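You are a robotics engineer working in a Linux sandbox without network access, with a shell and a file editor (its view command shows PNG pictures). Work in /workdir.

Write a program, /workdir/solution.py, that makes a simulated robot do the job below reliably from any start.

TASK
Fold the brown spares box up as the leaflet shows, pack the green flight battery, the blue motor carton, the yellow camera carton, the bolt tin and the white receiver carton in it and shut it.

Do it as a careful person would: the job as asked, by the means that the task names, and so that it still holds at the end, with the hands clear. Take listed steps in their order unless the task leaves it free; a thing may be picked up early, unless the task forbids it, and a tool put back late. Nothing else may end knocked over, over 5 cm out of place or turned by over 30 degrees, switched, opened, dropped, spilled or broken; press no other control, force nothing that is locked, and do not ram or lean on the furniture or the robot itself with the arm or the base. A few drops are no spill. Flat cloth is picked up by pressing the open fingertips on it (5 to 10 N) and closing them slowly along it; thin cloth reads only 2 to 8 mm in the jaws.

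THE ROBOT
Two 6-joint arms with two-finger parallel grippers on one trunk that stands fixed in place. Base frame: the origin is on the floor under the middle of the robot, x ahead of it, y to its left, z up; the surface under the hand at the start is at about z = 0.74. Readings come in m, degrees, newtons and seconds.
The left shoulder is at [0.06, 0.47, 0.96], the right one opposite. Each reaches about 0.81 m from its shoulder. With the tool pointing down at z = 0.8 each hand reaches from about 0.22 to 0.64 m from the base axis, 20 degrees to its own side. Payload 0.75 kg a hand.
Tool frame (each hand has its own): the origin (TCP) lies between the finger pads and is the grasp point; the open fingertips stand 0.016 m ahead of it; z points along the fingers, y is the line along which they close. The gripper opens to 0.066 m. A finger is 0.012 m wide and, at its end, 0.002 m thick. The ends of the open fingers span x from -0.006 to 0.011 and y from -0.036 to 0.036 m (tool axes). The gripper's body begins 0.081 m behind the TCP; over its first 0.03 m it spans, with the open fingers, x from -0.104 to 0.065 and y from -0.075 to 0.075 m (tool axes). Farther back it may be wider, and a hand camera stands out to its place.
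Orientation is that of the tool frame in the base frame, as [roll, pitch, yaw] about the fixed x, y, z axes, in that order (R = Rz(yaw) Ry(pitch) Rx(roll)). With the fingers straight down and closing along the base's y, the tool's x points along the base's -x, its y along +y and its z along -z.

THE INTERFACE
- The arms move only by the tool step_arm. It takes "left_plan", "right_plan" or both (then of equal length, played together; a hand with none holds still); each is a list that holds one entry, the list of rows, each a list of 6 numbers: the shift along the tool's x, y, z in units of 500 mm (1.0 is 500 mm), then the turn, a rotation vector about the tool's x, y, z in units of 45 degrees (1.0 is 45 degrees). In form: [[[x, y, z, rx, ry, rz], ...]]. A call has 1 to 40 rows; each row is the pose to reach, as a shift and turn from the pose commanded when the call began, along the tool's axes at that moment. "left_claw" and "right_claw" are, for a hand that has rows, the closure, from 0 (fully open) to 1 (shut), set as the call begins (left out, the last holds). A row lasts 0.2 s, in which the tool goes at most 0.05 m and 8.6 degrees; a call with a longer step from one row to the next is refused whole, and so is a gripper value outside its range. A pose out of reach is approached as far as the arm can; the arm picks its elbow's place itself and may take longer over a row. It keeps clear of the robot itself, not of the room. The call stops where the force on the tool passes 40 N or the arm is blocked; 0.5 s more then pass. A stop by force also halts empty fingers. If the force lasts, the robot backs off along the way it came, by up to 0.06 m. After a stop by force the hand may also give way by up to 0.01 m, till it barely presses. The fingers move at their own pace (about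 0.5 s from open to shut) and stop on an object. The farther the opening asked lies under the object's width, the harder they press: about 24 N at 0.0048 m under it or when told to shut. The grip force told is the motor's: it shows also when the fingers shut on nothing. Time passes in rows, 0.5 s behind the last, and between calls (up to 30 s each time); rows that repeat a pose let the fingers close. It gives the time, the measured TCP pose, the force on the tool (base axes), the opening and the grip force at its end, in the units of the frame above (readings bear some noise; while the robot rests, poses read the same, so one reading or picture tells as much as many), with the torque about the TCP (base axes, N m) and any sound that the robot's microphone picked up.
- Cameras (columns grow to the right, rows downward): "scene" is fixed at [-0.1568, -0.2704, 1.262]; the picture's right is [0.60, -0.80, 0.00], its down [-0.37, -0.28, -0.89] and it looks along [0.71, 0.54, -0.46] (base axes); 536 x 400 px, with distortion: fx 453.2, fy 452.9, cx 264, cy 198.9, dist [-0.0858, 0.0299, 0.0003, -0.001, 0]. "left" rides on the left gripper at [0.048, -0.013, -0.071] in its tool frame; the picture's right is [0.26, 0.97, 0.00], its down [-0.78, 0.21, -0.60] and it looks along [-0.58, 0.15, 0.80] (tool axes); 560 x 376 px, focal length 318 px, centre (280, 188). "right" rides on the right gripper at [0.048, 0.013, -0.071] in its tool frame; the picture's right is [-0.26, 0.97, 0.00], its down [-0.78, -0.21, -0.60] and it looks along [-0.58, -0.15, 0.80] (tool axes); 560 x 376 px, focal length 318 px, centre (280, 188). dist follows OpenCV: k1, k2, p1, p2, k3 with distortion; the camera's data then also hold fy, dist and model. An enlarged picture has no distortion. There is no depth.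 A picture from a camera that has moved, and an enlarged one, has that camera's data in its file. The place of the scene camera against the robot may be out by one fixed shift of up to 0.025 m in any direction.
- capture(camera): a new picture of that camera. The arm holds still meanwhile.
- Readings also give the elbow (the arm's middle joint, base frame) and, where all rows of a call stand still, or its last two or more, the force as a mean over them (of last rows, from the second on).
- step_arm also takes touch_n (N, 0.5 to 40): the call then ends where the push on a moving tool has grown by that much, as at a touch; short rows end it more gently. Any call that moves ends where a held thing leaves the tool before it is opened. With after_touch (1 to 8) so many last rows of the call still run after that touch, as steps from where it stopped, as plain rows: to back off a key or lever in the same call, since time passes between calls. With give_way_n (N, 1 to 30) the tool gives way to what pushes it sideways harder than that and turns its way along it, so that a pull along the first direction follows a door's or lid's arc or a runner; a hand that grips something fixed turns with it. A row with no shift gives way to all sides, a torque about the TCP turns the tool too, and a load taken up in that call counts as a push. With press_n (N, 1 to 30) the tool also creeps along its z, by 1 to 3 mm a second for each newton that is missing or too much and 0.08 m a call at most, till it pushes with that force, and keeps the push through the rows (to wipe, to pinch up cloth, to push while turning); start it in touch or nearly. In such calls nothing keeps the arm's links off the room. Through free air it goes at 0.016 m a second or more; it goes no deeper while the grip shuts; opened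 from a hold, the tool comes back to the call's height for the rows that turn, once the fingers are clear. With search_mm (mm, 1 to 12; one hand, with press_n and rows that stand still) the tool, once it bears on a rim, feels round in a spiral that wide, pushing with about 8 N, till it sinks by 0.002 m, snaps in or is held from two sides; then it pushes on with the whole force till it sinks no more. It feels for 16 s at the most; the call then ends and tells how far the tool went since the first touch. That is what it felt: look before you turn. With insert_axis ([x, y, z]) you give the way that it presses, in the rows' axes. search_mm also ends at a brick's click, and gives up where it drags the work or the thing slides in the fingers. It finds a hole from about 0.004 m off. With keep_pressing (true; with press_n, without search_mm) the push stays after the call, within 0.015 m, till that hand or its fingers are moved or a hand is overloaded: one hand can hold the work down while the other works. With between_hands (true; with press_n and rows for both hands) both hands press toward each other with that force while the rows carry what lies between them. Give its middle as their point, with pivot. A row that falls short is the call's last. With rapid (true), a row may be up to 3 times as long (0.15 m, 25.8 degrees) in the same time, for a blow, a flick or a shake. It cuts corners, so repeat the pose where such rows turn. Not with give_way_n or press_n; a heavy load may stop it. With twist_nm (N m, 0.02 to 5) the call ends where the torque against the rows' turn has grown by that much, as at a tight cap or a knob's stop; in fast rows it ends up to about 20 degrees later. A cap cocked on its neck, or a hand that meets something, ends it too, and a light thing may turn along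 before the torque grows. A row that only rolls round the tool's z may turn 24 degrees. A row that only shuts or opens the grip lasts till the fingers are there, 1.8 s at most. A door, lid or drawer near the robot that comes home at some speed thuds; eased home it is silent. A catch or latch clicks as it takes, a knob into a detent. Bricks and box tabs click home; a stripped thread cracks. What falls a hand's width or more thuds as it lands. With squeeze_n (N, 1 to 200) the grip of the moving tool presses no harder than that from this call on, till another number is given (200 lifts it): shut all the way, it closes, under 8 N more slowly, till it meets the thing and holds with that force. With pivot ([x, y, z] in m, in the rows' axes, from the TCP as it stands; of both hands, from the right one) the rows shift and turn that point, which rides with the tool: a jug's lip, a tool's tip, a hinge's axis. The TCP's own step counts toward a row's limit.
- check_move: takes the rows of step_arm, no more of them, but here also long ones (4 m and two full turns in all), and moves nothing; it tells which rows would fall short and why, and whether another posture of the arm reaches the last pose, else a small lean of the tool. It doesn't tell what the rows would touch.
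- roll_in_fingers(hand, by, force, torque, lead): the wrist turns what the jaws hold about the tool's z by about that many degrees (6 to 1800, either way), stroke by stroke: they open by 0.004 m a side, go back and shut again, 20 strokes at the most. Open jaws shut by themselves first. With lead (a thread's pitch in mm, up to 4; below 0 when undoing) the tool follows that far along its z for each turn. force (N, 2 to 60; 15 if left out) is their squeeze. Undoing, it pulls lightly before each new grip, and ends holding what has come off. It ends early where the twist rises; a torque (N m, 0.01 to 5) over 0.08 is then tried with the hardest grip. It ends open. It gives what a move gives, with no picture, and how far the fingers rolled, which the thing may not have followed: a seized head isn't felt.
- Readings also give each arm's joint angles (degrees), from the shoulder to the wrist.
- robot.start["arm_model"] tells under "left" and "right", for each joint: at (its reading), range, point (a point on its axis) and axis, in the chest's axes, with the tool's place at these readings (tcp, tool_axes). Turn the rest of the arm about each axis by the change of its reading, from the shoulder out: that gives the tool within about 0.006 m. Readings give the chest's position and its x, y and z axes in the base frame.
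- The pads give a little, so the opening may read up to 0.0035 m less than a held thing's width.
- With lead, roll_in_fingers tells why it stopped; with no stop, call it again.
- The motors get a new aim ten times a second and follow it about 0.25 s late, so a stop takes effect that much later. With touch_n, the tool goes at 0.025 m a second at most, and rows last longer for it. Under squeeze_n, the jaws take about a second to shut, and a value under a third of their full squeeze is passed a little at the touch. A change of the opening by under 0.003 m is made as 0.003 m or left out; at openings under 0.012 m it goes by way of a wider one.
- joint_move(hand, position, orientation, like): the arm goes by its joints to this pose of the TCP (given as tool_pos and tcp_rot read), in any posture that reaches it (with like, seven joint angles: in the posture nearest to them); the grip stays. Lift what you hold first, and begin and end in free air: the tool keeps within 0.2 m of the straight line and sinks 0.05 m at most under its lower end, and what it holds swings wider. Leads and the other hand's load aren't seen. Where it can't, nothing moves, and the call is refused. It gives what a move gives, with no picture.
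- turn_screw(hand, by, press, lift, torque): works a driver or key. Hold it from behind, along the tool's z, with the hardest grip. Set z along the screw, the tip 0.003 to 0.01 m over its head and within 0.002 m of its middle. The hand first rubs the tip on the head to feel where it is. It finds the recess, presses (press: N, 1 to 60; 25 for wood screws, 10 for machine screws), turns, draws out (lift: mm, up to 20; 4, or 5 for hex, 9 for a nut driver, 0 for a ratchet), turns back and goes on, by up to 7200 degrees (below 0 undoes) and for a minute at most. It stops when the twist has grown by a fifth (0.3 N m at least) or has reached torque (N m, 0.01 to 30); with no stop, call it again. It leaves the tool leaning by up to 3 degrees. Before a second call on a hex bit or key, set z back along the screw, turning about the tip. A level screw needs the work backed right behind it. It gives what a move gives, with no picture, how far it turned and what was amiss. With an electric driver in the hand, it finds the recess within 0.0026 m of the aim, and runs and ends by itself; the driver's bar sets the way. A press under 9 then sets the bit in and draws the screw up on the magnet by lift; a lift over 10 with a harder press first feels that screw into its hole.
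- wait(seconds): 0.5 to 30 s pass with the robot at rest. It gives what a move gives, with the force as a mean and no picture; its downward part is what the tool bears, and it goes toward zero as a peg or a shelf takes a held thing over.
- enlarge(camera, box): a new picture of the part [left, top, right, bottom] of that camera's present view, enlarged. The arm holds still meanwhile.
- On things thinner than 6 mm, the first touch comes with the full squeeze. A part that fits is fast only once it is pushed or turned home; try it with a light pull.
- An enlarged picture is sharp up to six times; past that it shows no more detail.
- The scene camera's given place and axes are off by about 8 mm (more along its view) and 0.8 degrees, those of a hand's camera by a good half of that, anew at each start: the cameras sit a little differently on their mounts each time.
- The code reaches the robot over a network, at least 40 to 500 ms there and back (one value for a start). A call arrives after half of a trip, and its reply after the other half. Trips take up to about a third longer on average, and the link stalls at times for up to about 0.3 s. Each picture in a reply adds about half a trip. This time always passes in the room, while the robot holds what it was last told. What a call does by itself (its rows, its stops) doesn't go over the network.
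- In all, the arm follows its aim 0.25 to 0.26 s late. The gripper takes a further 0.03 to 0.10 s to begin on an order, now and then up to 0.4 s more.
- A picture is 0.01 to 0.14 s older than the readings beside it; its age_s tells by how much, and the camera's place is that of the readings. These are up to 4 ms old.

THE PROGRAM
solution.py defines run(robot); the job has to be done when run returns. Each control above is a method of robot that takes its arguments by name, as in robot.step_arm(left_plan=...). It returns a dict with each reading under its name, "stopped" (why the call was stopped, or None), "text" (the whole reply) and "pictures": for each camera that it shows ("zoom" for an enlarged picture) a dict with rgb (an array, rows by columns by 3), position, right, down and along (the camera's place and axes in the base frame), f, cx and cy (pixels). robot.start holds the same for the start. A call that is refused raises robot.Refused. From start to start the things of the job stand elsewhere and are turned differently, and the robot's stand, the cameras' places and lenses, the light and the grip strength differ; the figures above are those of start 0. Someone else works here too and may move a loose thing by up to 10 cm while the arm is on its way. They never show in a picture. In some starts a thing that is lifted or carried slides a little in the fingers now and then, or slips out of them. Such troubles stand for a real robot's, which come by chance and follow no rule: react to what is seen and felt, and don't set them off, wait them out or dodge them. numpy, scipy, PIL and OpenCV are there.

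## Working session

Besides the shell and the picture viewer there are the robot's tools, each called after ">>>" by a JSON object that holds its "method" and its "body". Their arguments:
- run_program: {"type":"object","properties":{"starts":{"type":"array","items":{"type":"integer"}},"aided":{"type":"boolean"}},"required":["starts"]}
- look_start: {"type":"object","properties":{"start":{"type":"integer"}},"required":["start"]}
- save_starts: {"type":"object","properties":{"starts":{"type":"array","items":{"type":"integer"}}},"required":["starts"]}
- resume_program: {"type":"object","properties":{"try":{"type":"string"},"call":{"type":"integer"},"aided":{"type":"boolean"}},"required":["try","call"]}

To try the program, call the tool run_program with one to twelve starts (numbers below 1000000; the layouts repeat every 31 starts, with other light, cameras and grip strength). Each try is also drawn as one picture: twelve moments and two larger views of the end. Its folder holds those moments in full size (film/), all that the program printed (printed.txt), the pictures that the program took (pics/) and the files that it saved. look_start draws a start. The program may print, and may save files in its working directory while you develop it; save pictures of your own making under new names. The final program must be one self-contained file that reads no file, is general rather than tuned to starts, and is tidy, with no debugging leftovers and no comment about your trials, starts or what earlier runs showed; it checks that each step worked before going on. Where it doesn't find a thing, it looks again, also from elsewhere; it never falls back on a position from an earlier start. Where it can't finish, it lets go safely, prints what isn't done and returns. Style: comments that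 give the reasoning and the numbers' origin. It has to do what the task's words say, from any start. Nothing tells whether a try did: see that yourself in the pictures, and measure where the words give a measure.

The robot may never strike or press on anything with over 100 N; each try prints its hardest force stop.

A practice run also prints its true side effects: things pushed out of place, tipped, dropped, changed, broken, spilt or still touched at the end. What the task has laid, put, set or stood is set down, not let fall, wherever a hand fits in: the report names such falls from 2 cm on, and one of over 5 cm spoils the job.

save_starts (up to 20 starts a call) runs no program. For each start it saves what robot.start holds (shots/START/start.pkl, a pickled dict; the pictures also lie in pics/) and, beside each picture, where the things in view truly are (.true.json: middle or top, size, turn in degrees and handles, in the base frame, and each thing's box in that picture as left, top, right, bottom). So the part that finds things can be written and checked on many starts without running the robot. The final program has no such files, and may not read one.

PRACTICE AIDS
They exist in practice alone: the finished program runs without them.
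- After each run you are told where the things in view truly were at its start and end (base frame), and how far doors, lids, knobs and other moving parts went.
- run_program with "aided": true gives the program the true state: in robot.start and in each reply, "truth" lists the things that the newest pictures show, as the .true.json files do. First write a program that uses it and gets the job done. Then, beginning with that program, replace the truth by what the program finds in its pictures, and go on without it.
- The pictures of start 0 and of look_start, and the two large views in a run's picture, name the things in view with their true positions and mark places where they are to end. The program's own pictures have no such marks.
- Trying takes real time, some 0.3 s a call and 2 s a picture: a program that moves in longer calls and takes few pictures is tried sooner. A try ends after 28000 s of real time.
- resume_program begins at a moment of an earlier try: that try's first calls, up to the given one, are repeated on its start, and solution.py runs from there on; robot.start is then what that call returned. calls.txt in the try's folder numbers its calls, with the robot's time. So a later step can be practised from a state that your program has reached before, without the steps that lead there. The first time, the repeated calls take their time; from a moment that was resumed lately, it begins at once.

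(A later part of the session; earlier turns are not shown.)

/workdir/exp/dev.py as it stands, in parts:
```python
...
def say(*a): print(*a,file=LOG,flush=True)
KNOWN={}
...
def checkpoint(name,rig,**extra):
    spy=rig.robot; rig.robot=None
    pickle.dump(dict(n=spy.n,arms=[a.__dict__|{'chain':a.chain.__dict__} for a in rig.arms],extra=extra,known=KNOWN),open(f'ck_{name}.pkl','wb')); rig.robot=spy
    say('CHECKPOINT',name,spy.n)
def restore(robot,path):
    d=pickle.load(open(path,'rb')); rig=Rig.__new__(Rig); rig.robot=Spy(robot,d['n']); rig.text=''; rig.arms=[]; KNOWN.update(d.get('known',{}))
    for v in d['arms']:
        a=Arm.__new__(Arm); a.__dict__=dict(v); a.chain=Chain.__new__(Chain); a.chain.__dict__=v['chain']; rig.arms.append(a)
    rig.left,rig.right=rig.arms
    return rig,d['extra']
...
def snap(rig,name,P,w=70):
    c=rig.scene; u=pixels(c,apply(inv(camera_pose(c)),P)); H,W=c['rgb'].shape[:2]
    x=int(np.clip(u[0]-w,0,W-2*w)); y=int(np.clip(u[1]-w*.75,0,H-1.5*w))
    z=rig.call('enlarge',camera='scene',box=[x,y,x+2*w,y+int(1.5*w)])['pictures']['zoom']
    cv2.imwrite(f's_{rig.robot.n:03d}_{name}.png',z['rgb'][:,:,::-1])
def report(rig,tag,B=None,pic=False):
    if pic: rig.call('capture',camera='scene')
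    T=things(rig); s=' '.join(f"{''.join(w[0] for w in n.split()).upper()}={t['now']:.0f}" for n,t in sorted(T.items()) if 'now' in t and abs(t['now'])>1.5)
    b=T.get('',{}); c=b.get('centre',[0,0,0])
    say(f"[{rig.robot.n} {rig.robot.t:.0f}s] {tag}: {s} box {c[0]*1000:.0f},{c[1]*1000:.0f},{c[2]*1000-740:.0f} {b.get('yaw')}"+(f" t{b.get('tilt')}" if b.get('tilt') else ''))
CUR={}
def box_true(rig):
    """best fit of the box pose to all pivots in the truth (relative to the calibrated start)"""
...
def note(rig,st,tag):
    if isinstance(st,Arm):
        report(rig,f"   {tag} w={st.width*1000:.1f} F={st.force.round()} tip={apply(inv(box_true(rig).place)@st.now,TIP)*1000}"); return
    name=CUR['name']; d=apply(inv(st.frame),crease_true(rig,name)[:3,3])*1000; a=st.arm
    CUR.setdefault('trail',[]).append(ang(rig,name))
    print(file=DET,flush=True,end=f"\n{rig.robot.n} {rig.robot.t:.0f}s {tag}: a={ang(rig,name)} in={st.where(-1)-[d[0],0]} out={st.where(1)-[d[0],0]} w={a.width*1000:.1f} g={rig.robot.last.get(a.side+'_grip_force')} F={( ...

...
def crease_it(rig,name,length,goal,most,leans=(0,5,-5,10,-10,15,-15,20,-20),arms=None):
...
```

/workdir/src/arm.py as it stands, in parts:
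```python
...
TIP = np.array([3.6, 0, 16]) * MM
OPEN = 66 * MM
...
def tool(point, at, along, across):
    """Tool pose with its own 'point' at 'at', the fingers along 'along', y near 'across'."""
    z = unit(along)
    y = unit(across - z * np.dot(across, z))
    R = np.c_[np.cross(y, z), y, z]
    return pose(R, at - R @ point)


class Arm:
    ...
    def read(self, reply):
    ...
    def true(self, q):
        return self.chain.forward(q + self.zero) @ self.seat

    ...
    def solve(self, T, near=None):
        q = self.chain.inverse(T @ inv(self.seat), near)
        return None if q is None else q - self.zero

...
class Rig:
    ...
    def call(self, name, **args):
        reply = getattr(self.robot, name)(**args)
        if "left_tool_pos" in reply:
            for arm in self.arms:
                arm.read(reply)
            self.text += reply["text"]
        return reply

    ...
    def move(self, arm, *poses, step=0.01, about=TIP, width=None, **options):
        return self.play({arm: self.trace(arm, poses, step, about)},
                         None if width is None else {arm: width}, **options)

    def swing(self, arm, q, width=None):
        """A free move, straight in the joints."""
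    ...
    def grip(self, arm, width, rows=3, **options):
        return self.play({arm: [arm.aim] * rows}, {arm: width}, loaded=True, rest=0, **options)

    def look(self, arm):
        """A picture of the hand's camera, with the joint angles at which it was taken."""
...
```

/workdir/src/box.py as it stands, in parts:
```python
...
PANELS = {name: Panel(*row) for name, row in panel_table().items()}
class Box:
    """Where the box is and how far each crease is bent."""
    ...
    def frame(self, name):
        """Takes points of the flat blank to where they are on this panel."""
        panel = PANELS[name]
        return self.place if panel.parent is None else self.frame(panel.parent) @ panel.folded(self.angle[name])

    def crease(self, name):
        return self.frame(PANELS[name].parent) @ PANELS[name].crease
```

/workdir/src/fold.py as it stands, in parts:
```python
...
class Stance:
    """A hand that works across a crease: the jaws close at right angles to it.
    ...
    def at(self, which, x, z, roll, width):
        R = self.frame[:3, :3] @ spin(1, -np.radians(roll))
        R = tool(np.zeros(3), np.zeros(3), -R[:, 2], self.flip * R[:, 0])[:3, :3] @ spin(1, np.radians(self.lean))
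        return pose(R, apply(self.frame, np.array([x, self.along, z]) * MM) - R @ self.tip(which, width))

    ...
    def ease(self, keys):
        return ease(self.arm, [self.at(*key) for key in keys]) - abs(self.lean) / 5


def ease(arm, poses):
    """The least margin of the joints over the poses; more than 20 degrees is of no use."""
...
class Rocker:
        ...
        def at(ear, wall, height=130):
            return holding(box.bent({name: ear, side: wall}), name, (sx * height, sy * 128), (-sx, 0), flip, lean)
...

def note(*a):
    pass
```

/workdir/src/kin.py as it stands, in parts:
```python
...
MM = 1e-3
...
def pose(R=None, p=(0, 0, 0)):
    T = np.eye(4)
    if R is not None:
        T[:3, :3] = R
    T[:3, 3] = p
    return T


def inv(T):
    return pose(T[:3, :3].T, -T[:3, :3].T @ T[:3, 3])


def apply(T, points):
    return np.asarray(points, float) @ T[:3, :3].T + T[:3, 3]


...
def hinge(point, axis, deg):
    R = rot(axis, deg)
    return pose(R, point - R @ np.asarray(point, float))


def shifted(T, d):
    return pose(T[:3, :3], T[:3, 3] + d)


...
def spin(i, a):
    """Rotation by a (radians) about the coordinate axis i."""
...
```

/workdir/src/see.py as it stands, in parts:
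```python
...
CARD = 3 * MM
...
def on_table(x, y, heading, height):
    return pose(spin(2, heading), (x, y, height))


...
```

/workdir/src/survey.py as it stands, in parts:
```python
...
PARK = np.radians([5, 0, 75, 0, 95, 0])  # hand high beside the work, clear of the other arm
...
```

```bash
cd /workdir && W=200 ./l 1 700
```

```text
runs/055_start6
[286 476s] held 20 1 0 w=3.5 F=[ 0. -2. 2.] tip=[101.8 127.8 32.2]: LBE=-4 RBE=-9 RS=88 box 426,350,2 172.0
[287 484s] most w=3.1 F=[ 12. -11. -6.] tip=[81.5 55.7 37. ]: BW=-3 IW=98 RBE=154 RS=88 box 426,351,4 172.0 t2
[288 488s] back w=2.3 F=[-6. 4. 3.] tip=[59.3 89.9 35.9]: LBE=-4 RBE=89 RS=89 box 427,351,3 172.0 t1
[292 492s] right back ear: LBE=-4 RBE=82 RS=89 box 427,351,1 172.0
[295 501s] held 18 1 0 w=2.7 F=[-2. -1. 6.] tip=[-100.4 128.8 30.8]: LBE=-6 LS=88 RBE=82 box 429,351,2 172.0
[296 508s] most w=2.7 F=[-17. 4. 2.] tip=[-79.5 52.6 33.6]: LBE=153 LFE=90 LS=88 box 433,351,3 171.0 t1
[297 513s] back w=2.3 F=[-7. 4. 2.] tip=[-56.9 89.5 36.5]: BW=-2 LBE=87 LS=89 RBE=82 box 431,351,4 171.0 t1
[301 517s] left back ear: LBE=82 LS=89 RBE=82 box 431,351,2 171.0
[304 525s] ears: IW=98 LBE=82 LFE=90 LS=89 RBE=82 WT=81 box 431,350,1 171.0
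CHECKPOINT b 304
== lid flap -1 -10 14
[322 548s] lid flap [0.2, 0.5, 5.2, 26.7, 49.0, 21.3, 21.3, 21.3]: LBE=82 LS=89 LF=21 RBE=82 box 432,355,1 171.0
[332 562s] lid flap [21.3, 22.0, 53.2, 86.7, 41.4, 41.4, 41.3]: LBE=82 LS=89 LF=41 RBE=82 box 433,355,1 171.0
[344 581s] lid flap [41.3, 42.9, 79.6, 115.6, 134.7, 113.9, 87.5, 71.7, 71.7]: LBE=82 LS=89 LF=72 RBE=82 box 433,357,2 171.0
[357 601s] lid flap [71.7, 101.2, 121.0, 141.7, 149.3, 172.0, 172.0, 172.0, 172.0, 118.0]: LBE=81 LS=89 LF=117 RBE=82 box 428,324,2 171.0
CHECKPOINT fl 358
== right lid wing -1 -20 12
[376 629s] right lid wing [0.2, 0.4, 0.5, 25.2, 44.4, 20.5, 20.5, 20.5]: LBE=81 LF=101 RBE=82 RLW=20 RS=89 box 430,324,2 171.0
[386 643s] right lid wing [20.5, 20.7, 52.6, 84.8, 40.3, 40.3, 40.3]: LBE=81 LF=101 RBE=82 RLW=40 RS=89 box 431,323,2 171.0
[398 661s] right lid wing [40.3, 40.3, 73.0, 109.7, 127.6, 107.5, 78.3, 67.1, 67.1]: LBE=81 LF=101 RBE=82 RLW=67 RS=89 box 434,322,2 171.0
CHECKPOINT w1 399
== left lid wing 1 -10 0
 STOP 406 row 3 (left hand): the force on the tool passed its limit a
 TXT 406 left hand out of reach, approached as far as the arm can: row 3 (row 3: joint 2 at its end (1 is at the shoulder); short by 0.005 m and 0.0 degrees)
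[409 675s] left lid wing [0.5]: LBE=81 LS=89 LF=101 RBE=82 RLW=67 box 435,319,2 172.0
 TXT 414 left hand out of reach, approached as far as the arm can: row 3 (row 3: joint 2 at its end (1 is at the shoulder); short by 0.004 m and 1.0 degrees)
[428 698s] left lid wing [0.5, 0.5, 0.5, 0.5, 0.5, 0.5, 0.5, 0.5, 0.5, 0.5, 0.5]: LBE=81 LS=89 LF=101 RBE=82 RLW=67 box 433,320,2 171.0
```

```bash
cd /workdir && python3 - <<'E'
s=open('src/fold.py').read()
s=s.replace('''def note(*a):''','''def take_front(rig, arm, box, goal=None):
    """Grip the double front wall from above; with a goal, slide the box there."""
    keys = [(0, -3.2, 75, 0, 30), (0, -3.2, 16, 0, 30)]
    frames = [box.crease("front wall")] + ([] if goal is None else [Box(goal).crease("front wall")])
    _, flip, lean = max((min(Stance(arm, f, flip, lean).ease(keys) for f in frames), flip, lean)
                        for flip in (1, -1) for lean in (0, 10, -10, 20, -20))
    st = Stance(arm, frames[0], flip, lean)
    rig.swing(arm, arm.solve(st.at(*keys[0])), width=30 * MM)
    rig.move(arm, st.at(*keys[1]), step=0.015, rest=0)
    rig.grip(arm, 0, rows=4, squeeze_n=200)
    if goal is not None:
        st.frame = frames[1]
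        rig.move(arm, st.at(*keys[1]), step=0.01)
    return st


def let_go(rig, st):
    rig.grip(st.arm, 30 * MM, rows=1, squeeze_n=200)
    rig.move(st.arm, st.at(0, -3.2, 80, 0, 30), step=0.02, rest=0)


def note(*a):''')
open('src/fold.py','w').write(s)
E
cat > exp/e32.py <<'E'
from dev import *
def run(robot):
    rig,x=restore(robot,'/workdir/runs/055_start6/ck_w1.pkl'); CUR['corr']=x['corr']; rig.scene=x['scene']; L,R=rig.arms
    rig.call('capture',camera='scene')
    st=take_front(rig,L,box_true(rig),on_table(.41,.44,np.pi,.74)); note(rig,L,'dragged'); let_go(rig,st); report(rig,'moved',pic=True)
    crease_it(rig,'right lid wing',43,80,160); checkpoint('w1',rig,**x)
    crease_it(rig,'left lid wing',43,80,160,leans=(0,10,-10,20,-20)); report(rig,'wings',pic=True); checkpoint('w2',rig,**x)
    snap(rig,'end',box_true(rig).place[:3,3]+[0,-.1,.03],130)
E
./b exp/e32.py
```

```text
(no output)
```

>>> {"method": "resume_program", "body": {"try": "055_start6", "call": 399, "aided": true}}

```text
start 6: the program ran to its end; ended at 778 s after 79 calls; force stops 0; side effects: none; picture: runs/056_start6/film.png
truly, at the start (base frame, m): brown spares box middle [0.454, 0.377, 0.741], turned 167.0 degrees; green flight battery middle [0.484, -0.095, 0.76], turned -89.0 degrees; brown spares box inside top [0.454, 0.375, 0.743], turned 167.0 degrees; blue motor carton middle [0.354, -0.08, 0.759], turned -88.0 degrees; yellow camera carton middle [0.419, -0.132, 0.759], turned -97.0 degrees; bolt tin middle [0.544, -0.144, 0.756], turned -92.0 degrees; white receiver carton middle [0.59, -0.081, 0.756], turned -98.0 degrees; picking board middle [0.469, -0.107, 0.743], turned -92.0 degrees; brown spares box back wall middle [0.428, 0.263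, 0.741], turned to -0.0 degrees (shut 90.0, open 0.0); video goggles middle [0.414, -0.29, 0.766], turned -90.0 degrees; brown spares box lid flap middle [0.378, 0.049, 0.741], turned to 0.0 degrees (shut 90.0, open 0.0); brown spares box lid middle [0.402, 0.154, 0.741], turned to 0.0 degrees (shut 90.0, open 0.0); brown spares box right back ear middle [0.309, 0.291, 0.741], turned to 0.0 degrees (shut 90.0, open 0.0); brown spares box left back ear middle [0.547, 0.236, 0.741], turned to 0.0 degrees (shut 90.0, open 0.0); brown spares box right lid wing middle [0.293, 0.176, 0.741], turned to 0.0 degrees (shut 90.0, open 0.0); brown spares box left lid wing middle [0.511, 0.125, 0.741], turned to 0.0 degrees (shut 90.0, open 0.0)
truly, at the end (base frame, m): brown spares box middle [0.409, 0.436, 0.742], turned 178.0 degrees; green flight battery middle [0.484, -0.095, 0.76], turned -89.0 degrees; brown spares box inside top [0.409, 0.434, 0.743], turned 178.0 degrees; blue motor carton middle [0.354, -0.08, 0.759], turned -88.0 degrees; yellow camera carton middle [0.419, -0.132, 0.759], turned -97.0 degrees; bolt tin middle [0.544, -0.144, 0.756], turned -92.0 degrees; white receiver carton middle [0.59, -0.081, 0.756], turned -98.0 degrees; brown spares box left lid wing middle [0.497, 0.2, 0.761], turned to 82.5 degrees (shut 90.0, open 0.0); brown spares box lid flap middle [0.4, 0.124, 0.762], turned to 101.0 degrees (shut 90.0, open 0.0); brown spares box lid middle [0.402, 0.206, 0.741], turned to 0.1 degrees (shut 90.0, open 0.0); brown spares box left back ear middle [0.475, 0.341, 0.768], turned to 81.0 degrees (shut 90.0, open 0.0); brown spares box back wall middle [0.406, 0.318, 0.742], turned to -0.1 degrees (shut 90.0, open 0.0); brown spares box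 right lid wing middle [0.308, 0.206, 0.761], turned to 82.3 degrees (shut 90.0, open 0.0); box leaflet middle [0.771, 0.204, 0.873], turned -92.0 degrees; brown spares box right back ear middle [0.338, 0.345, 0.768], turned to 81.6 degrees (shut 90.0, open 0.0); brown spares box left side middle [0.506, 0.433, 0.767], turned to 88.8 degrees (shut 90.0, open 0.0)
truly, parts that move: brown spares box back wall turns from 90 (shut) to 0 (open) degrees: -0 at the start, -2.7 to 0.5 on the way, -0.1 at the end; brown spares box lid flap turns from 90 (shut) to 0 (open) degrees: 0 at the start, -0.1 to 172 on the way, 101 at the end; brown spares box lid turns from 90 (shut) to 0 (open) degrees: 0 at the start, -0.6 to 0.4 on the way, 0.1 at the end; brown spares box right back ear turns from 90 (shut) to 0 (open) degrees: 0 at the start, -9 to 153.9 on the way, 81.6 at the end; brown spares box left back ear turns from 90 (shut) to 0 (open) degrees: 0 at the start, -5.9 to 153.3 on the way, 81 at the end; brown spares box right lid wing turns from 90 (shut) to 0 (open) degrees: 0 at the start, 0 to 161.9 on the way, 82.3 at the end; brown spares box left lid wing turns from 90 (shut) to 0 (open) degrees: 0 at the start, 0 to 163.4 on the way, 82.5 at the end; brown spares box wall top turns from 90 (shut) to 0 (open) degrees: 81.1 at the start, 81.1 to 82.8 on the way, 82.8 at the end
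```

```bash
cd /workdir && W=200 ./l 1 700
```

```text
runs/056_start6
[404 674s] dragged w=8.6 F=[ 8. -0. -6.] tip=[ 1.1 -88.3 16.3]: FW=90 IW=98 LBE=81 LFE=90 LS=89 RBE=82 RS=89 WT=82 box 415,431,2 180.0
[407 677s] moved: FW=90 IW=96 LBE=81 LFE=90 LS=89 RBE=82 RS=89 WT=83 box 414,431,1 180.0
== right lid wing 1 5 18
[422 697s] right lid wing [67.1, 94.9, 104.5, 119.8, 138.2, 161.9, 111.7, 82.6, 82.6]: LBE=81 LS=89 LF=101 RBE=82 RLW=83 RS=89 box 418,431,2 180.0
CHECKPOINT w1 423
== left lid wing 1 0 12
[441 726s] left lid wing [0.6, 1.1, 6.0, 27.8, 46.6, 21.0, 21.0, 21.0]: LBE=81 LLW=21 LS=89 LF=101 RBE=82 RLW=82 box 414,433,2 179.0
[451 740s] left lid wing [21.0, 21.4, 50.6, 78.3, 39.7, 39.7, 39.7]: LBE=81 LLW=40 LS=89 LF=101 RBE=82 RLW=82 box 412,435,2 179.0
[463 759s] left lid wing [30.0, 34.1, 72.3, 107.8, 125.8, 106.5, 77.2, 66.2, 66.2]: LBE=81 LLW=66 LS=89 LF=101 RBE=82 RLW=82 box 411,436,2 178.0
[475 775s] left lid wing [66.2, 93.5, 102.6, 120.0, 136.6, 163.4, 112.4, 82.6, 82.5]: LBE=81 LLW=82 LS=89 LF=101 RBE=82 RLW=82 box 409,436,2 178.0
[477 778s] wings: LBE=81 LLW=82 LS=89 LF=101 RBE=82 RLW=82 box 409,436,2 178.0
CHECKPOINT w2 477
```

```bash
cd /workdir && cat >> src/fold.py <<'E'


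def raise_back(rig, arm, box):
    """Tip the box over its back hinge while the table holds the lid."""
    pivot, axis = box.crease("back wall")[:3, 3], box.place[:3, 0]

    def poses(flip, lean):
        st = Stance(arm, box.crease("front wall"), flip, lean)
        held = st.at(0, -3.2, 16, 0, 30)
        return [st.at(0, -3.2, 75, 0, 30)] + [shifted(hinge(pivot, axis, -a) @ held, Z * 3 * MM * min(a, 1)) for a in range(0, 91, 10)]

    score, *way = max((ease(arm, poses(f, a)) - abs(a) / 5, f, a) for f in (1, -1) for a in range(-40, 41, 10))
    above, *turn = poses(*way)
    rig.swing(arm, arm.solve(above), width=30 * MM)
    rig.move(arm, turn[0], step=0.015, rest=0)
    rig.grip(arm, 0, rows=4, squeeze_n=200)
    note(rig, arm, f"held {score:.0f} {way}")
    for part in (turn[1:4], turn[4:7], turn[7:]):
        rig.move(arm, *part, step=0.02)
        note(rig, arm, "up")
    snap(rig, 'up', box.place[:3, 3] + [0, -.1, .05], 130)
    rig.move(arm, *turn[-2::-1], step=0.02)
    note(rig, arm, "down")
    rig.grip(arm, 30 * MM, rows=1, squeeze_n=200)
    rig.move(arm, above, step=0.02, rest=0)
E
cat > exp/e33.py <<'E'
from dev import *
def run(robot):
    rig,x=restore(robot,'/workdir/runs/056_start6/ck_w2.pkl'); CUR['corr']=x['corr']; rig.scene=x['scene']; L,R=rig.arms
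    rig.call('capture',camera='scene')
    raise_back(rig,L,box_true(rig)); report(rig,'raised',pic=True); checkpoint('k',rig,**x)
    snap(rig,'end',box_true(rig).place[:3,3]+[0,-.1,.03],130)
E
./b exp/e33.py
```

```text
(no output)
```

>>> {"method": "resume_program", "body": {"try": "056_start6", "call": 477, "aided": true}}

```text
start 6: the program ran to its end; ended at 799 s after 13 calls; force stops 0; side effects: none; picture: runs/057_start6/film.png
truly, at the start (base frame, m): brown spares box middle [0.454, 0.377, 0.741], turned 167.0 degrees; green flight battery middle [0.484, -0.095, 0.76], turned -89.0 degrees; brown spares box inside top [0.454, 0.375, 0.743], turned 167.0 degrees; blue motor carton middle [0.354, -0.08, 0.759], turned -88.0 degrees; yellow camera carton middle [0.419, -0.132, 0.759], turned -97.0 degrees; bolt tin middle [0.544, -0.144, 0.756], turned -92.0 degrees; white receiver carton middle [0.59, -0.081, 0.756], turned -98.0 degrees; picking board middle [0.469, -0.107, 0.743], turned -92.0 degrees; brown spares box back wall middle [0.428, 0.263, 0.741], turned to -0.0 degrees (shut 90.0, open 0.0); video goggles middle [0.414, -0.29, 0.766], turned -90.0 degrees; brown spares box lid flap middle [0.378, 0.049, 0.741], turned to 0.0 degrees (shut 90.0, open 0.0); brown spares box lid middle [0.402, 0.154, 0.741], turned to 0.0 degrees (shut 90.0, open 0.0); brown spares box right back ear middle [0.309, 0.291, 0.741], turned to 0.0 degrees (shut 90.0, open 0.0); brown spares box left back ear middle [0.547, 0.236, 0.741], turned to 0.0 degrees (shut 90.0, open 0.0); brown spares box right lid wing middle [0.293, 0.176, 0.741], turned to 0.0 degrees (shut 90.0, open 0.0); brown spares box left lid wing middle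 [0.511, 0.125, 0.741], turned to 0.0 degrees (shut 90.0, open 0.0)
truly, at the end (base frame, m): brown spares box middle [0.41, 0.436, 0.741], turned 178.0 degrees; green flight battery middle [0.484, -0.095, 0.76], turned -89.0 degrees; brown spares box inside top [0.41, 0.434, 0.743], turned 178.0 degrees; blue motor carton middle [0.354, -0.08, 0.759], turned -88.0 degrees; yellow camera carton middle [0.419, -0.132, 0.759], turned -97.0 degrees; bolt tin middle [0.544, -0.144, 0.756], turned -92.0 degrees; white receiver carton middle [0.59, -0.081, 0.756], turned -98.0 degrees; brown spares box wall top middle [0.413, 0.524, 0.793], turned to 84.9 degrees (shut 90.0, open 0.0); brown spares box inner wall middle [0.412, 0.521, 0.768], turned to 94.3 degrees (shut 90.0, open 0.0); brown spares box front wall middle [0.413, 0.528, 0.767], turned to 89.5 degrees (shut 90.0, open 0.0); brown spares box left side middle [0.506, 0.433, 0.767], turned to 89.0 degrees (shut 90.0, open 0.0); brown spares box right side middle [0.313, 0.439, 0.767], turned to 89.0 degrees (shut 90.0, open 0.0); brown spares box left back ear middle [0.475, 0.342, 0.767], turned to 81.9 degrees (shut 90.0, open 0.0); brown spares box right back ear middle [0.338, 0.346, 0.767], turned to 82.0 degrees (shut 90.0, open 0.0); brown spares box back wall middle [0.406, 0.321, 0.752], turned to 24.7 degrees (shut 90.0, open 0.0); folded orange t-shirt middle [0.444, 0.782, 0.771], turned -89.0 degrees
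truly, parts that move: brown spares box back wall turns from 90 (shut) to 0 (open) degrees: -0 at the start, -0.6 to 79.6 on the way, 24.7 at the end; brown spares box lid flap turns from 90 (shut) to 0 (open) degrees: 0 at the start, 0 to 101.2 on the way, 101 at the end; brown spares box lid turns from 90 (shut) to 0 (open) degrees: 0 at the start, 0 to 16.5 on the way, 5 at the end; brown spares box right back ear turns from 90 (shut) to 0 (open) degrees: 0 at the start, 0 to 88.8 on the way, 82 at the end; brown spares box left back ear turns from 90 (shut) to 0 (open) degrees: 0 at the start, 0 to 88.8 on the way, 81.9 at the end; brown spares box right lid wing turns from 90 (shut) to 0 (open) degrees: 0 at the start, 0 to 161.9 on the way, 82.3 at the end; brown spares box left lid wing turns from 90 (shut) to 0 (open) degrees: 0 at the start, 0 to 163.4 on the way, 82.5 at the end; brown spares box right side turns from 90 (shut) to 0 (open) degrees: 88.8 at the start, 88.8 to 89 on the way, 89 at the end
```

```bash
cd /workdir && W=200 ./l 2 600
```

```text
runs/057_start6
[481 785s] held 6 [1, -10] w=8.6 F=[-2. -1. 7.] tip=[ -4. -88.2 17.7]: FW=90 IW=97 LBE=81 LS=89 RBE=82 RS=89 WT=84 box 409,436,1 178.0
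[482 787s] up w=8.6 F=[-2. 1. -7.] tip=[ -5.5 -70.1 110.3]: BW=15 FW=90 IW=96 LBE=81 LS=89 L=12 RBE=82 RS=89 WT=84 box 411,421,54 179.0 t27
[483 789s] up w=9.7 F=[-6. 7. 3.] tip=[ -6.4 -37.8 170.3]: BW=36 FW=90 IW=96 LBE=84 LS=89 L=16 RBE=84 RS=89 WT=84 box 408,382,89 179.0 t53
[484 791s] up w=9.4 F=[-6. 9. 5.] tip=[ -6.7 10.6 186. ]: BW=80 FW=90 IW=96 LBE=89 LS=89 L=5 RBE=89 RS=89 WT=84 box 406,337,96 179.0 t84
[486 796s] down w=8.6 F=[-8. -3. 6.] tip=[ -4.9 -87.8 18.4]: BW=25 FW=90 IW=96 LBE=82 LS=89 RBE=82 RS=89 WT=84 box 409,436,2 178.0
[489 798s] raised: BW=25 FW=90 IW=94 LBE=82 LS=89 RBE=82 RS=89 WT=85 box 410,436,1 178.0
CHECKPOINT k 489
```

View /workdir/m0.png

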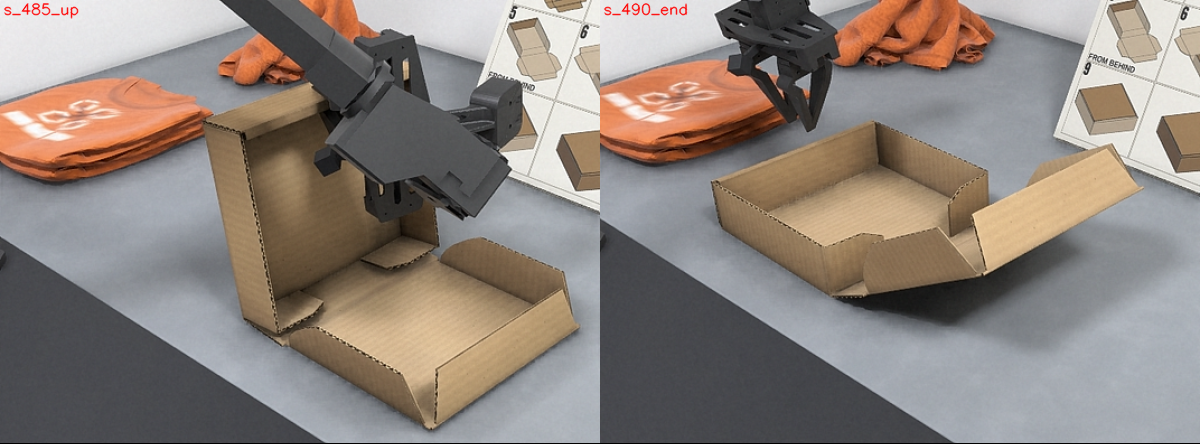

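```bash
cd /workdir
python3 - <<'E'
import json
names=['green flight battery','blue motor carton','yellow camera carton','bolt tin','white receiver carton']
import numpy as np
for n in range(31):
    T={}
    for c in ('scene','left','right'):
        t=json.load(open(f'/workdir/shots/{n}/pics/000_{c}.true.json')); t=t if isinstance(t,list) else t.get('things',t)
        T.update({x['name']:x for x in t})
    if n==0: print([ (k,T[k]['size'],T[k]['foot_top_z']) for k in names], set(T))
    print(n,' '.join(f"{k[0:2]}({T[k]['centre'][0]:.2f},{T[k]['centre'][1]:.2f},{T[k]['yaw']:.0f} r{np.hypot(T[k]['centre'][0]-.06,T[k]['centre'][1]+.47):.2f})" if k in T else '-' for k in names))
E
```

```text
[('green flight battery', [0.075, 0.034, 0.029], [0.746, 0.775]), ('blue motor carton', [0.044, 0.044, 0.027], [0.746, 0.773]), ('yellow camera carton', [0.05, 0.036, 0.026], [0.746, 0.772]), ('bolt tin', [0.045, 0.044, 0.02], [0.746, 0.766]), ('white receiver carton', [0.042, 0.03, 0.02], [0.746, 0.766])] {'brown spares box', 'brown spares box inside', 'brown spares box right side', 'brown spares box left back ear', 'blue motor carton', 'brown spares box back wall', 'brown spares box left lid wing', 'brown spares box right lid wing', 'brown spares box lid', 'yellow camera carton', 'bolt tin', 'white receiver carton', 'picking board', 'brown spares box right back ear', 'brown spares box lid flap', 'green flight battery'}
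0 gr(0.51,-0.09,-82 r0.59) bl(0.38,-0.09,-81 r0.50) ye(0.45,-0.14,-90 r0.52) bo(0.58,-0.14,-85 r0.62) wh(0.62,-0.07,-91 r0.69)
1 gr(0.45,-0.18,-77 r0.49) bl(0.32,-0.19,-76 r0.38) ye(0.40,-0.23,-85 r0.41) bo(0.52,-0.21,-80 r0.53) wh(0.55,-0.14,-86 r0.59)
2 gr(0.49,-0.20,-83 r0.51) bl(0.36,-0.19,-82 r0.41) ye(0.42,-0.24,-91 r0.43) bo(0.55,-0.24,-86 r0.54) wh(0.59,-0.17,-92 r0.61)
3 gr(0.53,-0.21,-75 r0.53) bl(0.40,-0.23,-74 r0.41) ye(0.47,-0.27,-83 r0.46) bo(0.60,-0.25,-78 r0.58) wh(0.63,-0.18,-84 r0.64)
4 gr(0.49,-0.07,-91 r0.58) bl(0.36,-0.05,-90 r0.51) ye(0.42,-0.11,-99 r0.51) bo(0.54,-0.12,-94 r0.59) wh(0.59,-0.06,-100 r0.67)
5 gr(0.53,-0.15,-86 r0.57) bl(0.40,-0.14,-85 r0.47) ye(0.46,-0.19,-94 r0.49) bo(0.59,-0.19,-89 r0.60) wh(0.63,-0.13,-95 r0.67)
6 gr(0.48,-0.10,-89 r0.57) bl(0.35,-0.08,-88 r0.49) ye(0.42,-0.13,-97 r0.49) bo(0.54,-0.14,-92 r0.58) wh(0.59,-0.08,-98 r0.66)
7 gr(0.47,-0.22,-81 r0.48) bl(0.34,-0.22,-80 r0.38) ye(0.41,-0.26,-89 r0.41) bo(0.54,-0.26,-84 r0.52) wh(0.58,-0.19,-90 r0.59)
8 gr(0.47,-0.17,-96 r0.51) bl(0.35,-0.13,-95 r0.44) ye(0.40,-0.19,-104 r0.44) bo(0.53,-0.22,-99 r0.53) wh(0.58,-0.16,-105 r0.60)
9 gr(0.49,-0.10,-94 r0.57) bl(0.36,-0.08,-93 r0.50) ye(0.42,-0.14,-102 r0.50) bo(0.55,-0.16,-97 r0.58) wh(0.60,-0.10,-103 r0.66)
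10 gr(0.47,-0.16,-76 r0.51) bl(0.34,-0.18,-75 r0.41) ye(0.42,-0.21,-84 r0.44) bo(0.54,-0.20,-79 r0.55) wh(0.57,-0.13,-85 r0.62)
11 gr(0.47,-0.13,-78 r0.53) bl(0.34,-0.14,-77 r0.43) ye(0.41,-0.18,-86 r0.45) bo(0.53,-0.17,-81 r0.56) wh(0.57,-0.10,-87 r0.63)
12 gr(0.48,-0.25,-89 r0.48) bl(0.35,-0.23,-88 r0.38) ye(0.42,-0.28,-97 r0.40) bo(0.54,-0.30,-92 r0.51) wh(0.59,-0.23,-98 r0.58)
13 gr(0.46,-0.19,92 r0.49) bl(0.59,-0.20,93 r0.59) ye(0.52,-0.15,84 r0.56) bo(0.40,-0.14,89 r0.47) wh(0.35,-0.20,83 r0.39)
14 gr(0.45,-0.09,-93 r0.54) bl(0.32,-0.07,-92 r0.48) ye(0.38,-0.12,-101 r0.47) bo(0.50,-0.14,-96 r0.55) wh(0.55,-0.09,-102 r0.62)
15 gr(0.54,-0.18,-93 r0.56) bl(0.41,-0.16,-92 r0.47) ye(0.47,-0.22,-101 r0.48) bo(0.59,-0.24,-96 r0.58) wh(0.65,-0.18,-102 r0.65)
16 gr(0.52,-0.25,-92 r0.50) bl(0.39,-0.23,-91 r0.41) ye(0.45,-0.28,-100 r0.43) bo(0.57,-0.30,-95 r0.54) wh(0.62,-0.24,-101 r0.61)
17 gr(0.49,-0.21,-82 r0.50) bl(0.36,-0.21,-81 r0.39) ye(0.43,-0.26,-90 r0.43) bo(0.55,-0.25,-85 r0.54) wh(0.59,-0.18,-91 r0.60)
18 gr(0.47,-0.18,-78 r0.51) bl(0.34,-0.19,-77 r0.40) ye(0.42,-0.23,-86 r0.43) bo(0.54,-0.21,-81 r0.55) wh(0.58,-0.14,-87 r0.61)
19 gr(0.52,-0.24,-94 r0.52) bl(0.40,-0.22,-93 r0.42) ye(0.45,-0.28,-102 r0.44) bo(0.58,-0.30,-97 r0.55) wh(0.63,-0.24,-103 r0.62)
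20 gr(0.49,-0.13,-94 r0.55) bl(0.36,-0.10,-93 r0.47) ye(0.42,-0.16,-102 r0.47) bo(0.54,-0.18,-97 r0.56) wh(0.59,-0.13,-103 r0.64)
21 gr(0.46,-0.16,-92 r0.51) bl(0.34,-0.14,-91 r0.43) ye(0.40,-0.19,-100 r0.43) bo(0.52,-0.21,-95 r0.53) wh(0.57,-0.15,-101 r0.60)
22 gr(0.49,-0.27,-80 r0.47) bl(0.36,-0.28,-79 r0.36) ye(0.43,-0.32,-88 r0.40) bo(0.56,-0.31,-83 r0.52) wh(0.59,-0.24,-89 r0.58)
23 gr(0.52,-0.23,-99 r0.52) bl(0.40,-0.19,-98 r0.44) ye(0.45,-0.25,-107 r0.45) bo(0.57,-0.29,-102 r0.55) wh(0.63,-0.23,-108 r0.62)
24 gr(0.40,-0.26,88 r0.40) bl(0.53,-0.29,89 r0.51) ye(0.47,-0.23,80 r0.48) bo(0.35,-0.21,85 r0.38) wh(0.30,-0.27,79 r0.31)
25 gr(0.49,-0.18,-90 r0.52) bl(0.36,-0.16,-89 r0.43) ye(0.42,-0.21,-98 r0.45) bo(0.55,-0.23,-93 r0.55) wh(0.59,-0.17,-99 r0.62)
26 gr(0.48,-0.30,-91 r0.45) bl(0.35,-0.28,-90 r0.35) ye(0.41,-0.34,-99 r0.38) bo(0.54,-0.35,-94 r0.50) wh(0.59,-0.29,-100 r0.56)
27 gr(0.47,-0.10,-91 r0.55) bl(0.34,-0.08,-90 r0.48) ye(0.40,-0.13,-99 r0.48) bo(0.53,-0.15,-94 r0.57) wh(0.57,-0.09,-100 r0.64)
28 gr(0.47,-0.19,83 r0.49) bl(0.59,-0.22,84 r0.59) ye(0.54,-0.16,75 r0.57) bo(0.41,-0.13,80 r0.49) wh(0.36,-0.19,74 r0.41)
29 gr(0.47,-0.07,-77 r0.58) bl(0.34,-0.08,-76 r0.48) ye(0.41,-0.12,-85 r0.50) bo(0.54,-0.10,-80 r0.60) wh(0.57,-0.03,-86 r0.67)
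30 gr(0.46,-0.19,-87 r0.49) bl(0.33,-0.18,-86 r0.40) ye(0.40,-0.23,-95 r0.42) bo(0.53,-0.24,-90 r0.52) wh(0.57,-0.17,-96 r0.59)
```

```bash
cd /workdir && cat > src/pack.py <<'E'
from fold import *
# ---------------------------------------------------------------- packing

def hand_points(width):
    """Points on the hand's skin (tool axes), about 7 mm apart on the fingers."""
    points = []
    for d in range(0, 85, 7):
        inner, outer = width / MM / 2 + 0.095 * d, width / MM / 2 + min(1.3 + 0.43 * d, 30)
        xs = np.linspace(max(-1.4 - 0.35 * d, -28), 8.6 + 0.2 * d, 2 + d // 14)
        points += [(x, k * y, 16 - d) for x in xs for y in (inner, outer) for k in (-1, 1)]
    for xs, half, z in (((-22, 0, 22), 77, -74), ((48, 65), 35, -62), ((-104, -80, -55), 25, -94)):  # rail, cameras
        points += [(x, y, z - dz) for x in xs for y in np.linspace(-half, half, 9) for dz in (0, 30)]
    return np.array(points) * MM


class Block:
    """Something box-shaped that stands on its 'place'."""

    def __init__(self, place, size):
        self.place, self.size = place, np.array(size, float)

    def distance(self, points):
        d = np.abs(apply(inv(self.place), points) - self.size * Z / 2) - self.size / 2
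        return np.linalg.norm(np.maximum(d, 0), axis=-1) + np.minimum(d.max(-1), 0)


def panel_blocks(box):
    blocks = []
    for name, panel in PANELS.items():
        low, high = panel.outline.min(0), panel.outline.max(0)
        blocks.append(Block(box.frame(name) @ pose(p=np.r_[(low + high) / 2, 0]), np.r_[high - low, CARD]))
    return blocks


def room(T, width, blocks, table):
    """How far the hand keeps from the blocks, and all but its tips from the table."""
    points = apply(T, hand_points(width))
    return min([b.distance(points).min() for b in blocks] + [points[24:, 2].min() - table])


# Length, width and height (mm) as the pictures show them, and the place in the box: two rows that
# leave room for the open fingers, the wings and the flap.
GOODS = {
    "green flight battery": ((75, 34, 29), (-32, -37)),
    "blue motor carton": ((44, 44, 27), (46, -33)),
    "yellow camera carton": ((50, 36, 26), (-54, 40)),
    "bolt tin": ((45, 45, 20), (6, 36)),
    "white receiver carton": ((42, 30, 20), (59, 38)),
}


class Grip:
    """Jaws on a thing: 'turn' 0 closes across its width, and 'lean' tips the hand about the jaws' line."""

    def __init__(self, size, turn, lean):
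        R = spin(2, np.radians(turn))
        self.width = size[0] if turn % 180 == 90 else size[1]
        self.pose = tool(TIP, Z * max(size[2] - 17 * MM, 7 * MM), R @ spin(1, np.radians(lean)) @ -Z, R @ Y)
        self.lean, self.turn = lean, turn


def grips(size, is_round=False):
    turns = range(0, 360, 30) if is_round else range(0, 360, 90 if size[0] < 53 * MM else 180)
    return [Grip(size, turn, lean) for turn in turns for lean in (0, 10, -10, 20, -20, 30, -30, 40, -40)]


def grip_ease(arm, grip, place, blocks, table, spare):
    T = place @ grip.pose
    score = min(ease(arm, [T, shifted(T, Z * 0.05)]), 10)
    if score > -5:
        score += min(room(T, grip.width + spare, blocks, table) / MM, 6) * 3
    return score - abs(grip.lean) / 5


def pick(rig, arm, grip, place, height):
    T = place @ grip.pose
    over = shifted(T, Z * (height - place[2, 3]))
    rig.swing(arm, arm.solve(over), width=min(grip.width + 22 * MM, OPEN))
    rig.move(arm, shifted(T, Z * 0.03), T, step=0.02)
    rig.grip(arm, 0, rows=4, squeeze_n=14)
    note(rig, arm, "gripped")
    rig.move(arm, over, step=0.02, rest=0)


def put(rig, arm, grip, place, height):
    T = place @ grip.pose
    over = shifted(T, Z * (height - place[2, 3]))
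    rig.move(arm, over, step=0.035, rest=0)
    rig.move(arm, shifted(T, Z * 0.008), step=0.02)
    note(rig, arm, "near")
    rig.move(arm, shifted(T, -Z * 0.001), step=0.005)
    note(rig, arm, "set")
    rig.grip(arm, grip.width + 12 * MM, rows=2, squeeze_n=200)
    rig.move(arm, over, step=0.025, rest=0)
E
echo "src/box.py src/fold.py src/pack.py" > parts.txt
cat >> exp/dev.py <<'E'
def item_true(name):
    t=KNOWN[name]; return Block(CUR['corr']@on_table(*t['centre'][:2],np.radians(t['yaw']),t['foot_top_z'][0]),np.array(GOODS[name][0])*MM)
def irep(rig,name):
    t=KNOWN[name]; p=apply(inv(CUR['corr']),[0,0,0]); b=box_true(rig).place; q=apply(inv(b),item_true(name).place[:3,3])*1000
    say(f"[{rig.robot.n} {rig.robot.t:.0f}s] {name}: {t['centre']} yaw {t['yaw']} tilt {t.get('tilt')} in box {q}")
E
cat > exp/e34.py <<'E'
from dev import *
def run(robot):
    rig,x=restore(robot,'/workdir/runs/057_start6/ck_k.pkl'); CUR['corr']=x['corr']; rig.scene=x['scene']; L,R=rig.arms
    rig.call('capture',camera='scene'); rig.look(R); tz=(CUR['corr']@on_table(.4,0,0,.74))[2,3]
    for name,(size,spot) in GOODS.items():
        box=box_true(rig); it=item_true(name); others=[item_true(n) for n in GOODS if n!=name]+panel_blocks(box); rnd=name=='bolt tin'
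        goal=box.place@on_table(spot[0]*MM,spot[1]*MM,np.pi/2*(name[0]=='w'),CARD)
        G=grips(it.size,rnd); a=[grip_ease(R,g,it.place,others,tz,.02) for g in G]; c=[grip_ease(L,g,goal,others,tz,.012) for g in G]
        best=None
        for yaw in range(0,360,30):
            mid=on_table(.35,.01,np.radians(yaw),tz)
            i=max((min(a[k],grip_ease(R,g,mid,others,tz,.012)),k) for k,g in enumerate(G) if a[k]>max(a)-6)
            j=max((min(c[k],grip_ease(L,g,mid,others,tz,.02)),k) for k,g in enumerate(G) if c[k]>max(c)-6)
            s=min(i[0],j[0])+.1*(i[0]+j[0])
            if best is None or s>best[0]: best=(s,mid,G[i[1]],G[j[1]],yaw,i[0],j[0])
        s,mid,gr,gl,*info=best; say(name,info,gr.turn,gr.lean,gl.turn,gl.lean)
        pick(rig,R,gr,it.place,tz+.055); put(rig,R,gr,mid,tz+.055); rig.swing(R,PARK)
        rig.call('capture',camera='scene'); irep(rig,name)
        now=item_true(name).place
        if rnd: now=pose(mid[:3,:3],now[:3,3])
        pick(rig,L,gl,now,tz+.17); put(rig,L,gl,goal,tz+.17); rig.look(L); irep(rig,name); report(rig,'')
    checkpoint('p',rig,**x); rig.swing(L,PARK); snap(rig,'end',box_true(rig).place[:3,3]+[0,-.1,.03],130)
E
./b exp/e34.py
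```

```text
(no output)
```

>>> {"method": "resume_program", "body": {"try": "057_start6", "call": 489, "aided": true}}

```text
start 6: the program crashed; ended at 879 s after 35 calls; force stops 0; side effects: none; picture: runs/058_start6/film.png
truly, at the start (base frame, m): brown spares box middle [0.454, 0.377, 0.741], turned 167.0 degrees; green flight battery middle [0.484, -0.095, 0.76], turned -89.0 degrees; brown spares box inside top [0.454, 0.375, 0.743], turned 167.0 degrees; blue motor carton middle [0.354, -0.08, 0.759], turned -88.0 degrees; yellow camera carton middle [0.419, -0.132, 0.759], turned -97.0 degrees; bolt tin middle [0.544, -0.144, 0.756], turned -92.0 degrees; white receiver carton middle [0.59, -0.081, 0.756], turned -98.0 degrees; picking board middle [0.469, -0.107, 0.743], turned -92.0 degrees; brown spares box back wall middle [0.428, 0.263, 0.741], turned to -0.0 degrees (shut 90.0, open 0.0); video goggles middle [0.414, -0.29, 0.766], turned -90.0 degrees; brown spares box lid flap middle [0.378, 0.049, 0.741], turned to 0.0 degrees (shut 90.0, open 0.0); brown spares box lid middle [0.402, 0.154, 0.741], turned to 0.0 degrees (shut 90.0, open 0.0); brown spares box right back ear middle [0.309, 0.291, 0.741], turned to 0.0 degrees (shut 90.0, open 0.0); brown spares box left back ear middle [0.547, 0.236, 0.741], turned to 0.0 degrees (shut 90.0, open 0.0); brown spares box right lid wing middle [0.293, 0.176, 0.741], turned to 0.0 degrees (shut 90.0, open 0.0); brown spares box left lid wing middle [0.511, 0.125, 0.741], turned to 0.0 degrees (shut 90.0, open 0.0)
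truly, at the end (base frame, m): brown spares box middle [0.41, 0.436, 0.741], turned 178.0 degrees; green flight battery middle [0.441, 0.472, 0.757], turned 178.0 degrees; brown spares box inside top [0.41, 0.434, 0.743], turned 178.0 degrees; blue motor carton middle [0.354, -0.023, 0.757], turned -37.0 degrees; yellow camera carton middle [0.419, -0.132, 0.759], turned -97.0 degrees; bolt tin middle [0.544, -0.143, 0.756], turned -92.0 degrees; white receiver carton middle [0.59, -0.081, 0.756], turned -98.0 degrees; brown spares box lid flap middle [0.4, 0.161, 0.863], turned to 100.9 degrees (shut 90.0, open 0.0); picking board middle [0.469, -0.107, 0.743], turned -92.0 degrees; brown spares box lid middle [0.402, 0.222, 0.805], turned to 4.4 degrees (shut 90.0, open 0.0); brown spares box left lid wing middle [0.497, 0.226, 0.824], turned to 82.5 degrees (shut 90.0, open 0.0); brown spares box right lid wing middle [0.308, 0.232, 0.824], turned to 82.3 degrees (shut 90.0, open 0.0); video goggles middle [0.414, -0.29, 0.766], turned -90.0 degrees; purple antenna middle [0.539, -0.26, 0.773], turned -90.0 degrees; brown spares box back wall middle [0.406, 0.321, 0.752], turned to 24.7 degrees (shut 90.0, open 0.0); antenna holder middle [0.539, -0.29, 0.749], turned -90.0 degrees
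truly, parts that move: brown spares box back wall turns from 90 (shut) to 0 (open) degrees: -0 at the start, -0.1 to 79.6 on the way, 24.7 at the end; brown spares box lid flap turns from 90 (shut) to 0 (open) degrees: 0 at the start, 0 to 101 on the way, 100.9 at the end; brown spares box lid turns from 90 (shut) to 0 (open) degrees: 0 at the start, 0 to 16.5 on the way, 4.4 at the end; brown spares box right back ear turns from 90 (shut) to 0 (open) degrees: 0 at the start, 0 to 88.8 on the way, 82 at the end; brown spares box left back ear turns from 90 (shut) to 0 (open) degrees: 0 at the start, 0 to 88.8 on the way, 81.9 at the end; brown spares box right lid wing turns from 90 (shut) to 0 (open) degrees: 0 at the start, 0 to 82.3 on the way, 82.3 at the end; brown spares box left lid wing turns from 90 (shut) to 0 (open) degrees: 0 at the start, 0 to 82.5 on the way, 82.5 at the end; brown spares box left side turns from 90 (shut) to 0 (open) degrees: 88.8 at the start, 88.8 to 89 on the way, 89 at the end
Traceback (most recent call last):
  File "solution.py", line 1212, in run
    pick(rig,L,gl,now,tz+.17); put(rig,L,gl,goal,tz+.17); rig.look(L); irep(rig,name); report(rig,'')
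    ~~~~^^^^^^^^^^^^^^^^^^^^^
  File "solution.py", line 1084, in pick
    rig.swing(arm, arm.solve(over), width=min(grip.width + 22 * MM, OPEN))
    ~~~~~~~~~^^^^^^^^^^^^^^^^^^^^^^^^^^^^^^^^^^^^^^^^^^^^^^^^^^^^^^^^^^^^^
  File "solution.py", line 339, in swing
    return self.play({arm: path[1:]}, None if width is None else {arm: width})
           ~~~~~~~~~^^^^^^^^^^^^^^^^^^^^^^^^^^^^^^^^^^^^^^^^^^^^^^^^^^^^^^^^^^
  File "solution.py", line 307, in play
    raise (Slipped if "left the tool" in stopped else Stopped)(stopped)
<run_path>.Stopped: stopped in row 26 (left hand): the arm was blocked (arm near the other arm); the commanded pose is now the measured one
```

```bash
cd /workdir && W=130 ./l 1 700
```

```text
runs/058_start6
green flight battery [0, (26.28828158589689), 28.0] 0 0 180 0
[494 808s] gripped w=33.5 F=[-1. -1. 6.] tip=[-88.8 530.6 11.5]: FW=90 IW=94 LBE=82 LS=89 RS=89 WT=85 box 410,436,1 178.0
[497 814s] near w=33.5 F=[2. 4. 3.] tip=[ 47.1 439.5 13.8]: FW=90 IW=94 LBE=82 LS=89 LF=101 RBE=82 RS=89 WT=85 box 410,436,1 178.0
[498 815s] set w=33.5 F=[-10. -15. 4.] tip=[ 46.9 438.7 6.1]: FW=90 IW=94 LBE=82 LS=89 LF=101 RBE=82 RS=89 WT=85 box 410,436,1 178
[502 823s] green flight battery: [0.35, 0.001, 0.754] yaw 0.0 tilt 0 in box [ 44.6 436.8 0. ]
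[505 835s] gripped w=33.5 F=[-6. 11. 5.] tip=[ 43.1 436.5 8.3]: BW=25 LLW=82 L=4 LF=101 RBE=82 RLW=82 box 410,436,1 178.0
[508 846s] near w=33.5 F=[-0. 0. 2.] tip=[-31.2 -36.1 21.5]: BW=25 FW=90 IW=94 LBE=82 LS=89 L=4 RBE=82 RS=89 WT=85 box 410,436,1 1
[509 848s] set w=33.5 F=[-2. -1. 4.] tip=[-29.4 -36.8 11.7]: BW=25 FW=90 IW=94 LBE=82 LS=89 L=4 RBE=82 RS=89 WT=85 box 410,436,1 1
[512 851s] green flight battery: [0.441, 0.472, 0.757] yaw 178.0 tilt 0 in box [-30.1 -37.1 3. ]
[512 851s] : BW=25 FW=90 IW=94 LBE=82 LLW=82 LS=89 RBE=82 RS=89 WT=85 box 410,436,1 178.0
blue motor carton [0, 28.0, (22.59937871631375)] 270 0 180 0
[515 863s] gripped w=43.3 F=[2. 6. 6.] tip=[ 42.1 521.7 9. ]: FW=90 IW=94 LBE=82 LS=89 RBE=82 RS=89 WT=85 box 410,436,1 178.0
 TXT 517 right hand out of reach, approached as far as the arm can: row 9 (row 9: joint 6 at its end (1 is at the shoulder); short
[518 868s] near w=43.3 F=[2. 0. 3.] tip=[ 44.6 468.1 11.7]: FW=90 IW=94 LBE=82 LS=89 LF=101 RBE=82 RS=89 WT=85 box 410,436,1 178.0
[519 869s] set w=43.3 F=[ -7. -12. 9.] tip=[ 42.6 467.1 8.9]: FW=90 IW=94 LBE=82 LS=89 LF=101 RBE=82 RS=89 WT=85 box 410,436,1 178
 TXT 522 right hand out of reach, approached as far as the arm can: row 1 (row 1: joint 6 at its end (1 is at the shoulder); short
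[523 873s] blue motor carton: [0.354, -0.023, 0.757] yaw -37.0 tilt 8 in box [ 40.8 460.7 0. ]
 STOP 524 row 26 (left hand): the arm was blocked (arm near the other
 TXT 524 left hand out of reach, approached as far as the arm can: row 26 (row 26: the arm would meet the other arm; short by 0.01
```

```bash
cd /workdir && python3 - <<'E'
s=open('src/pack.py').read()
s=s.replace('''    rig.move(arm, over, step=0.035, rest=0)
    rig.move(arm, shifted(T, Z * 0.008), step=0.02)
''','''    rig.swing(arm, arm.solve(over))
    rig.move(arm, shifted(T, Z * 0.008), step=0.02)
''')
open('src/pack.py','w').write(s)
s=open('exp/dev.py').read()
s=s.replace('''F={st.force.round()} tip=''','''err={(st.now-st.goal)[:3,3]*1000} tip=''')
open('exp/dev.py','w').write(s)
s=open('exp/e34.py').read()
s=s.replace("pick(rig,L,gl,now,tz+.17)","pick(rig,L,gl,now,tz+.16)").replace("report(rig,'')","")
open('exp/e34.py','w').write(s)
E
./b exp/e34.py
```

```text
(no output)
```

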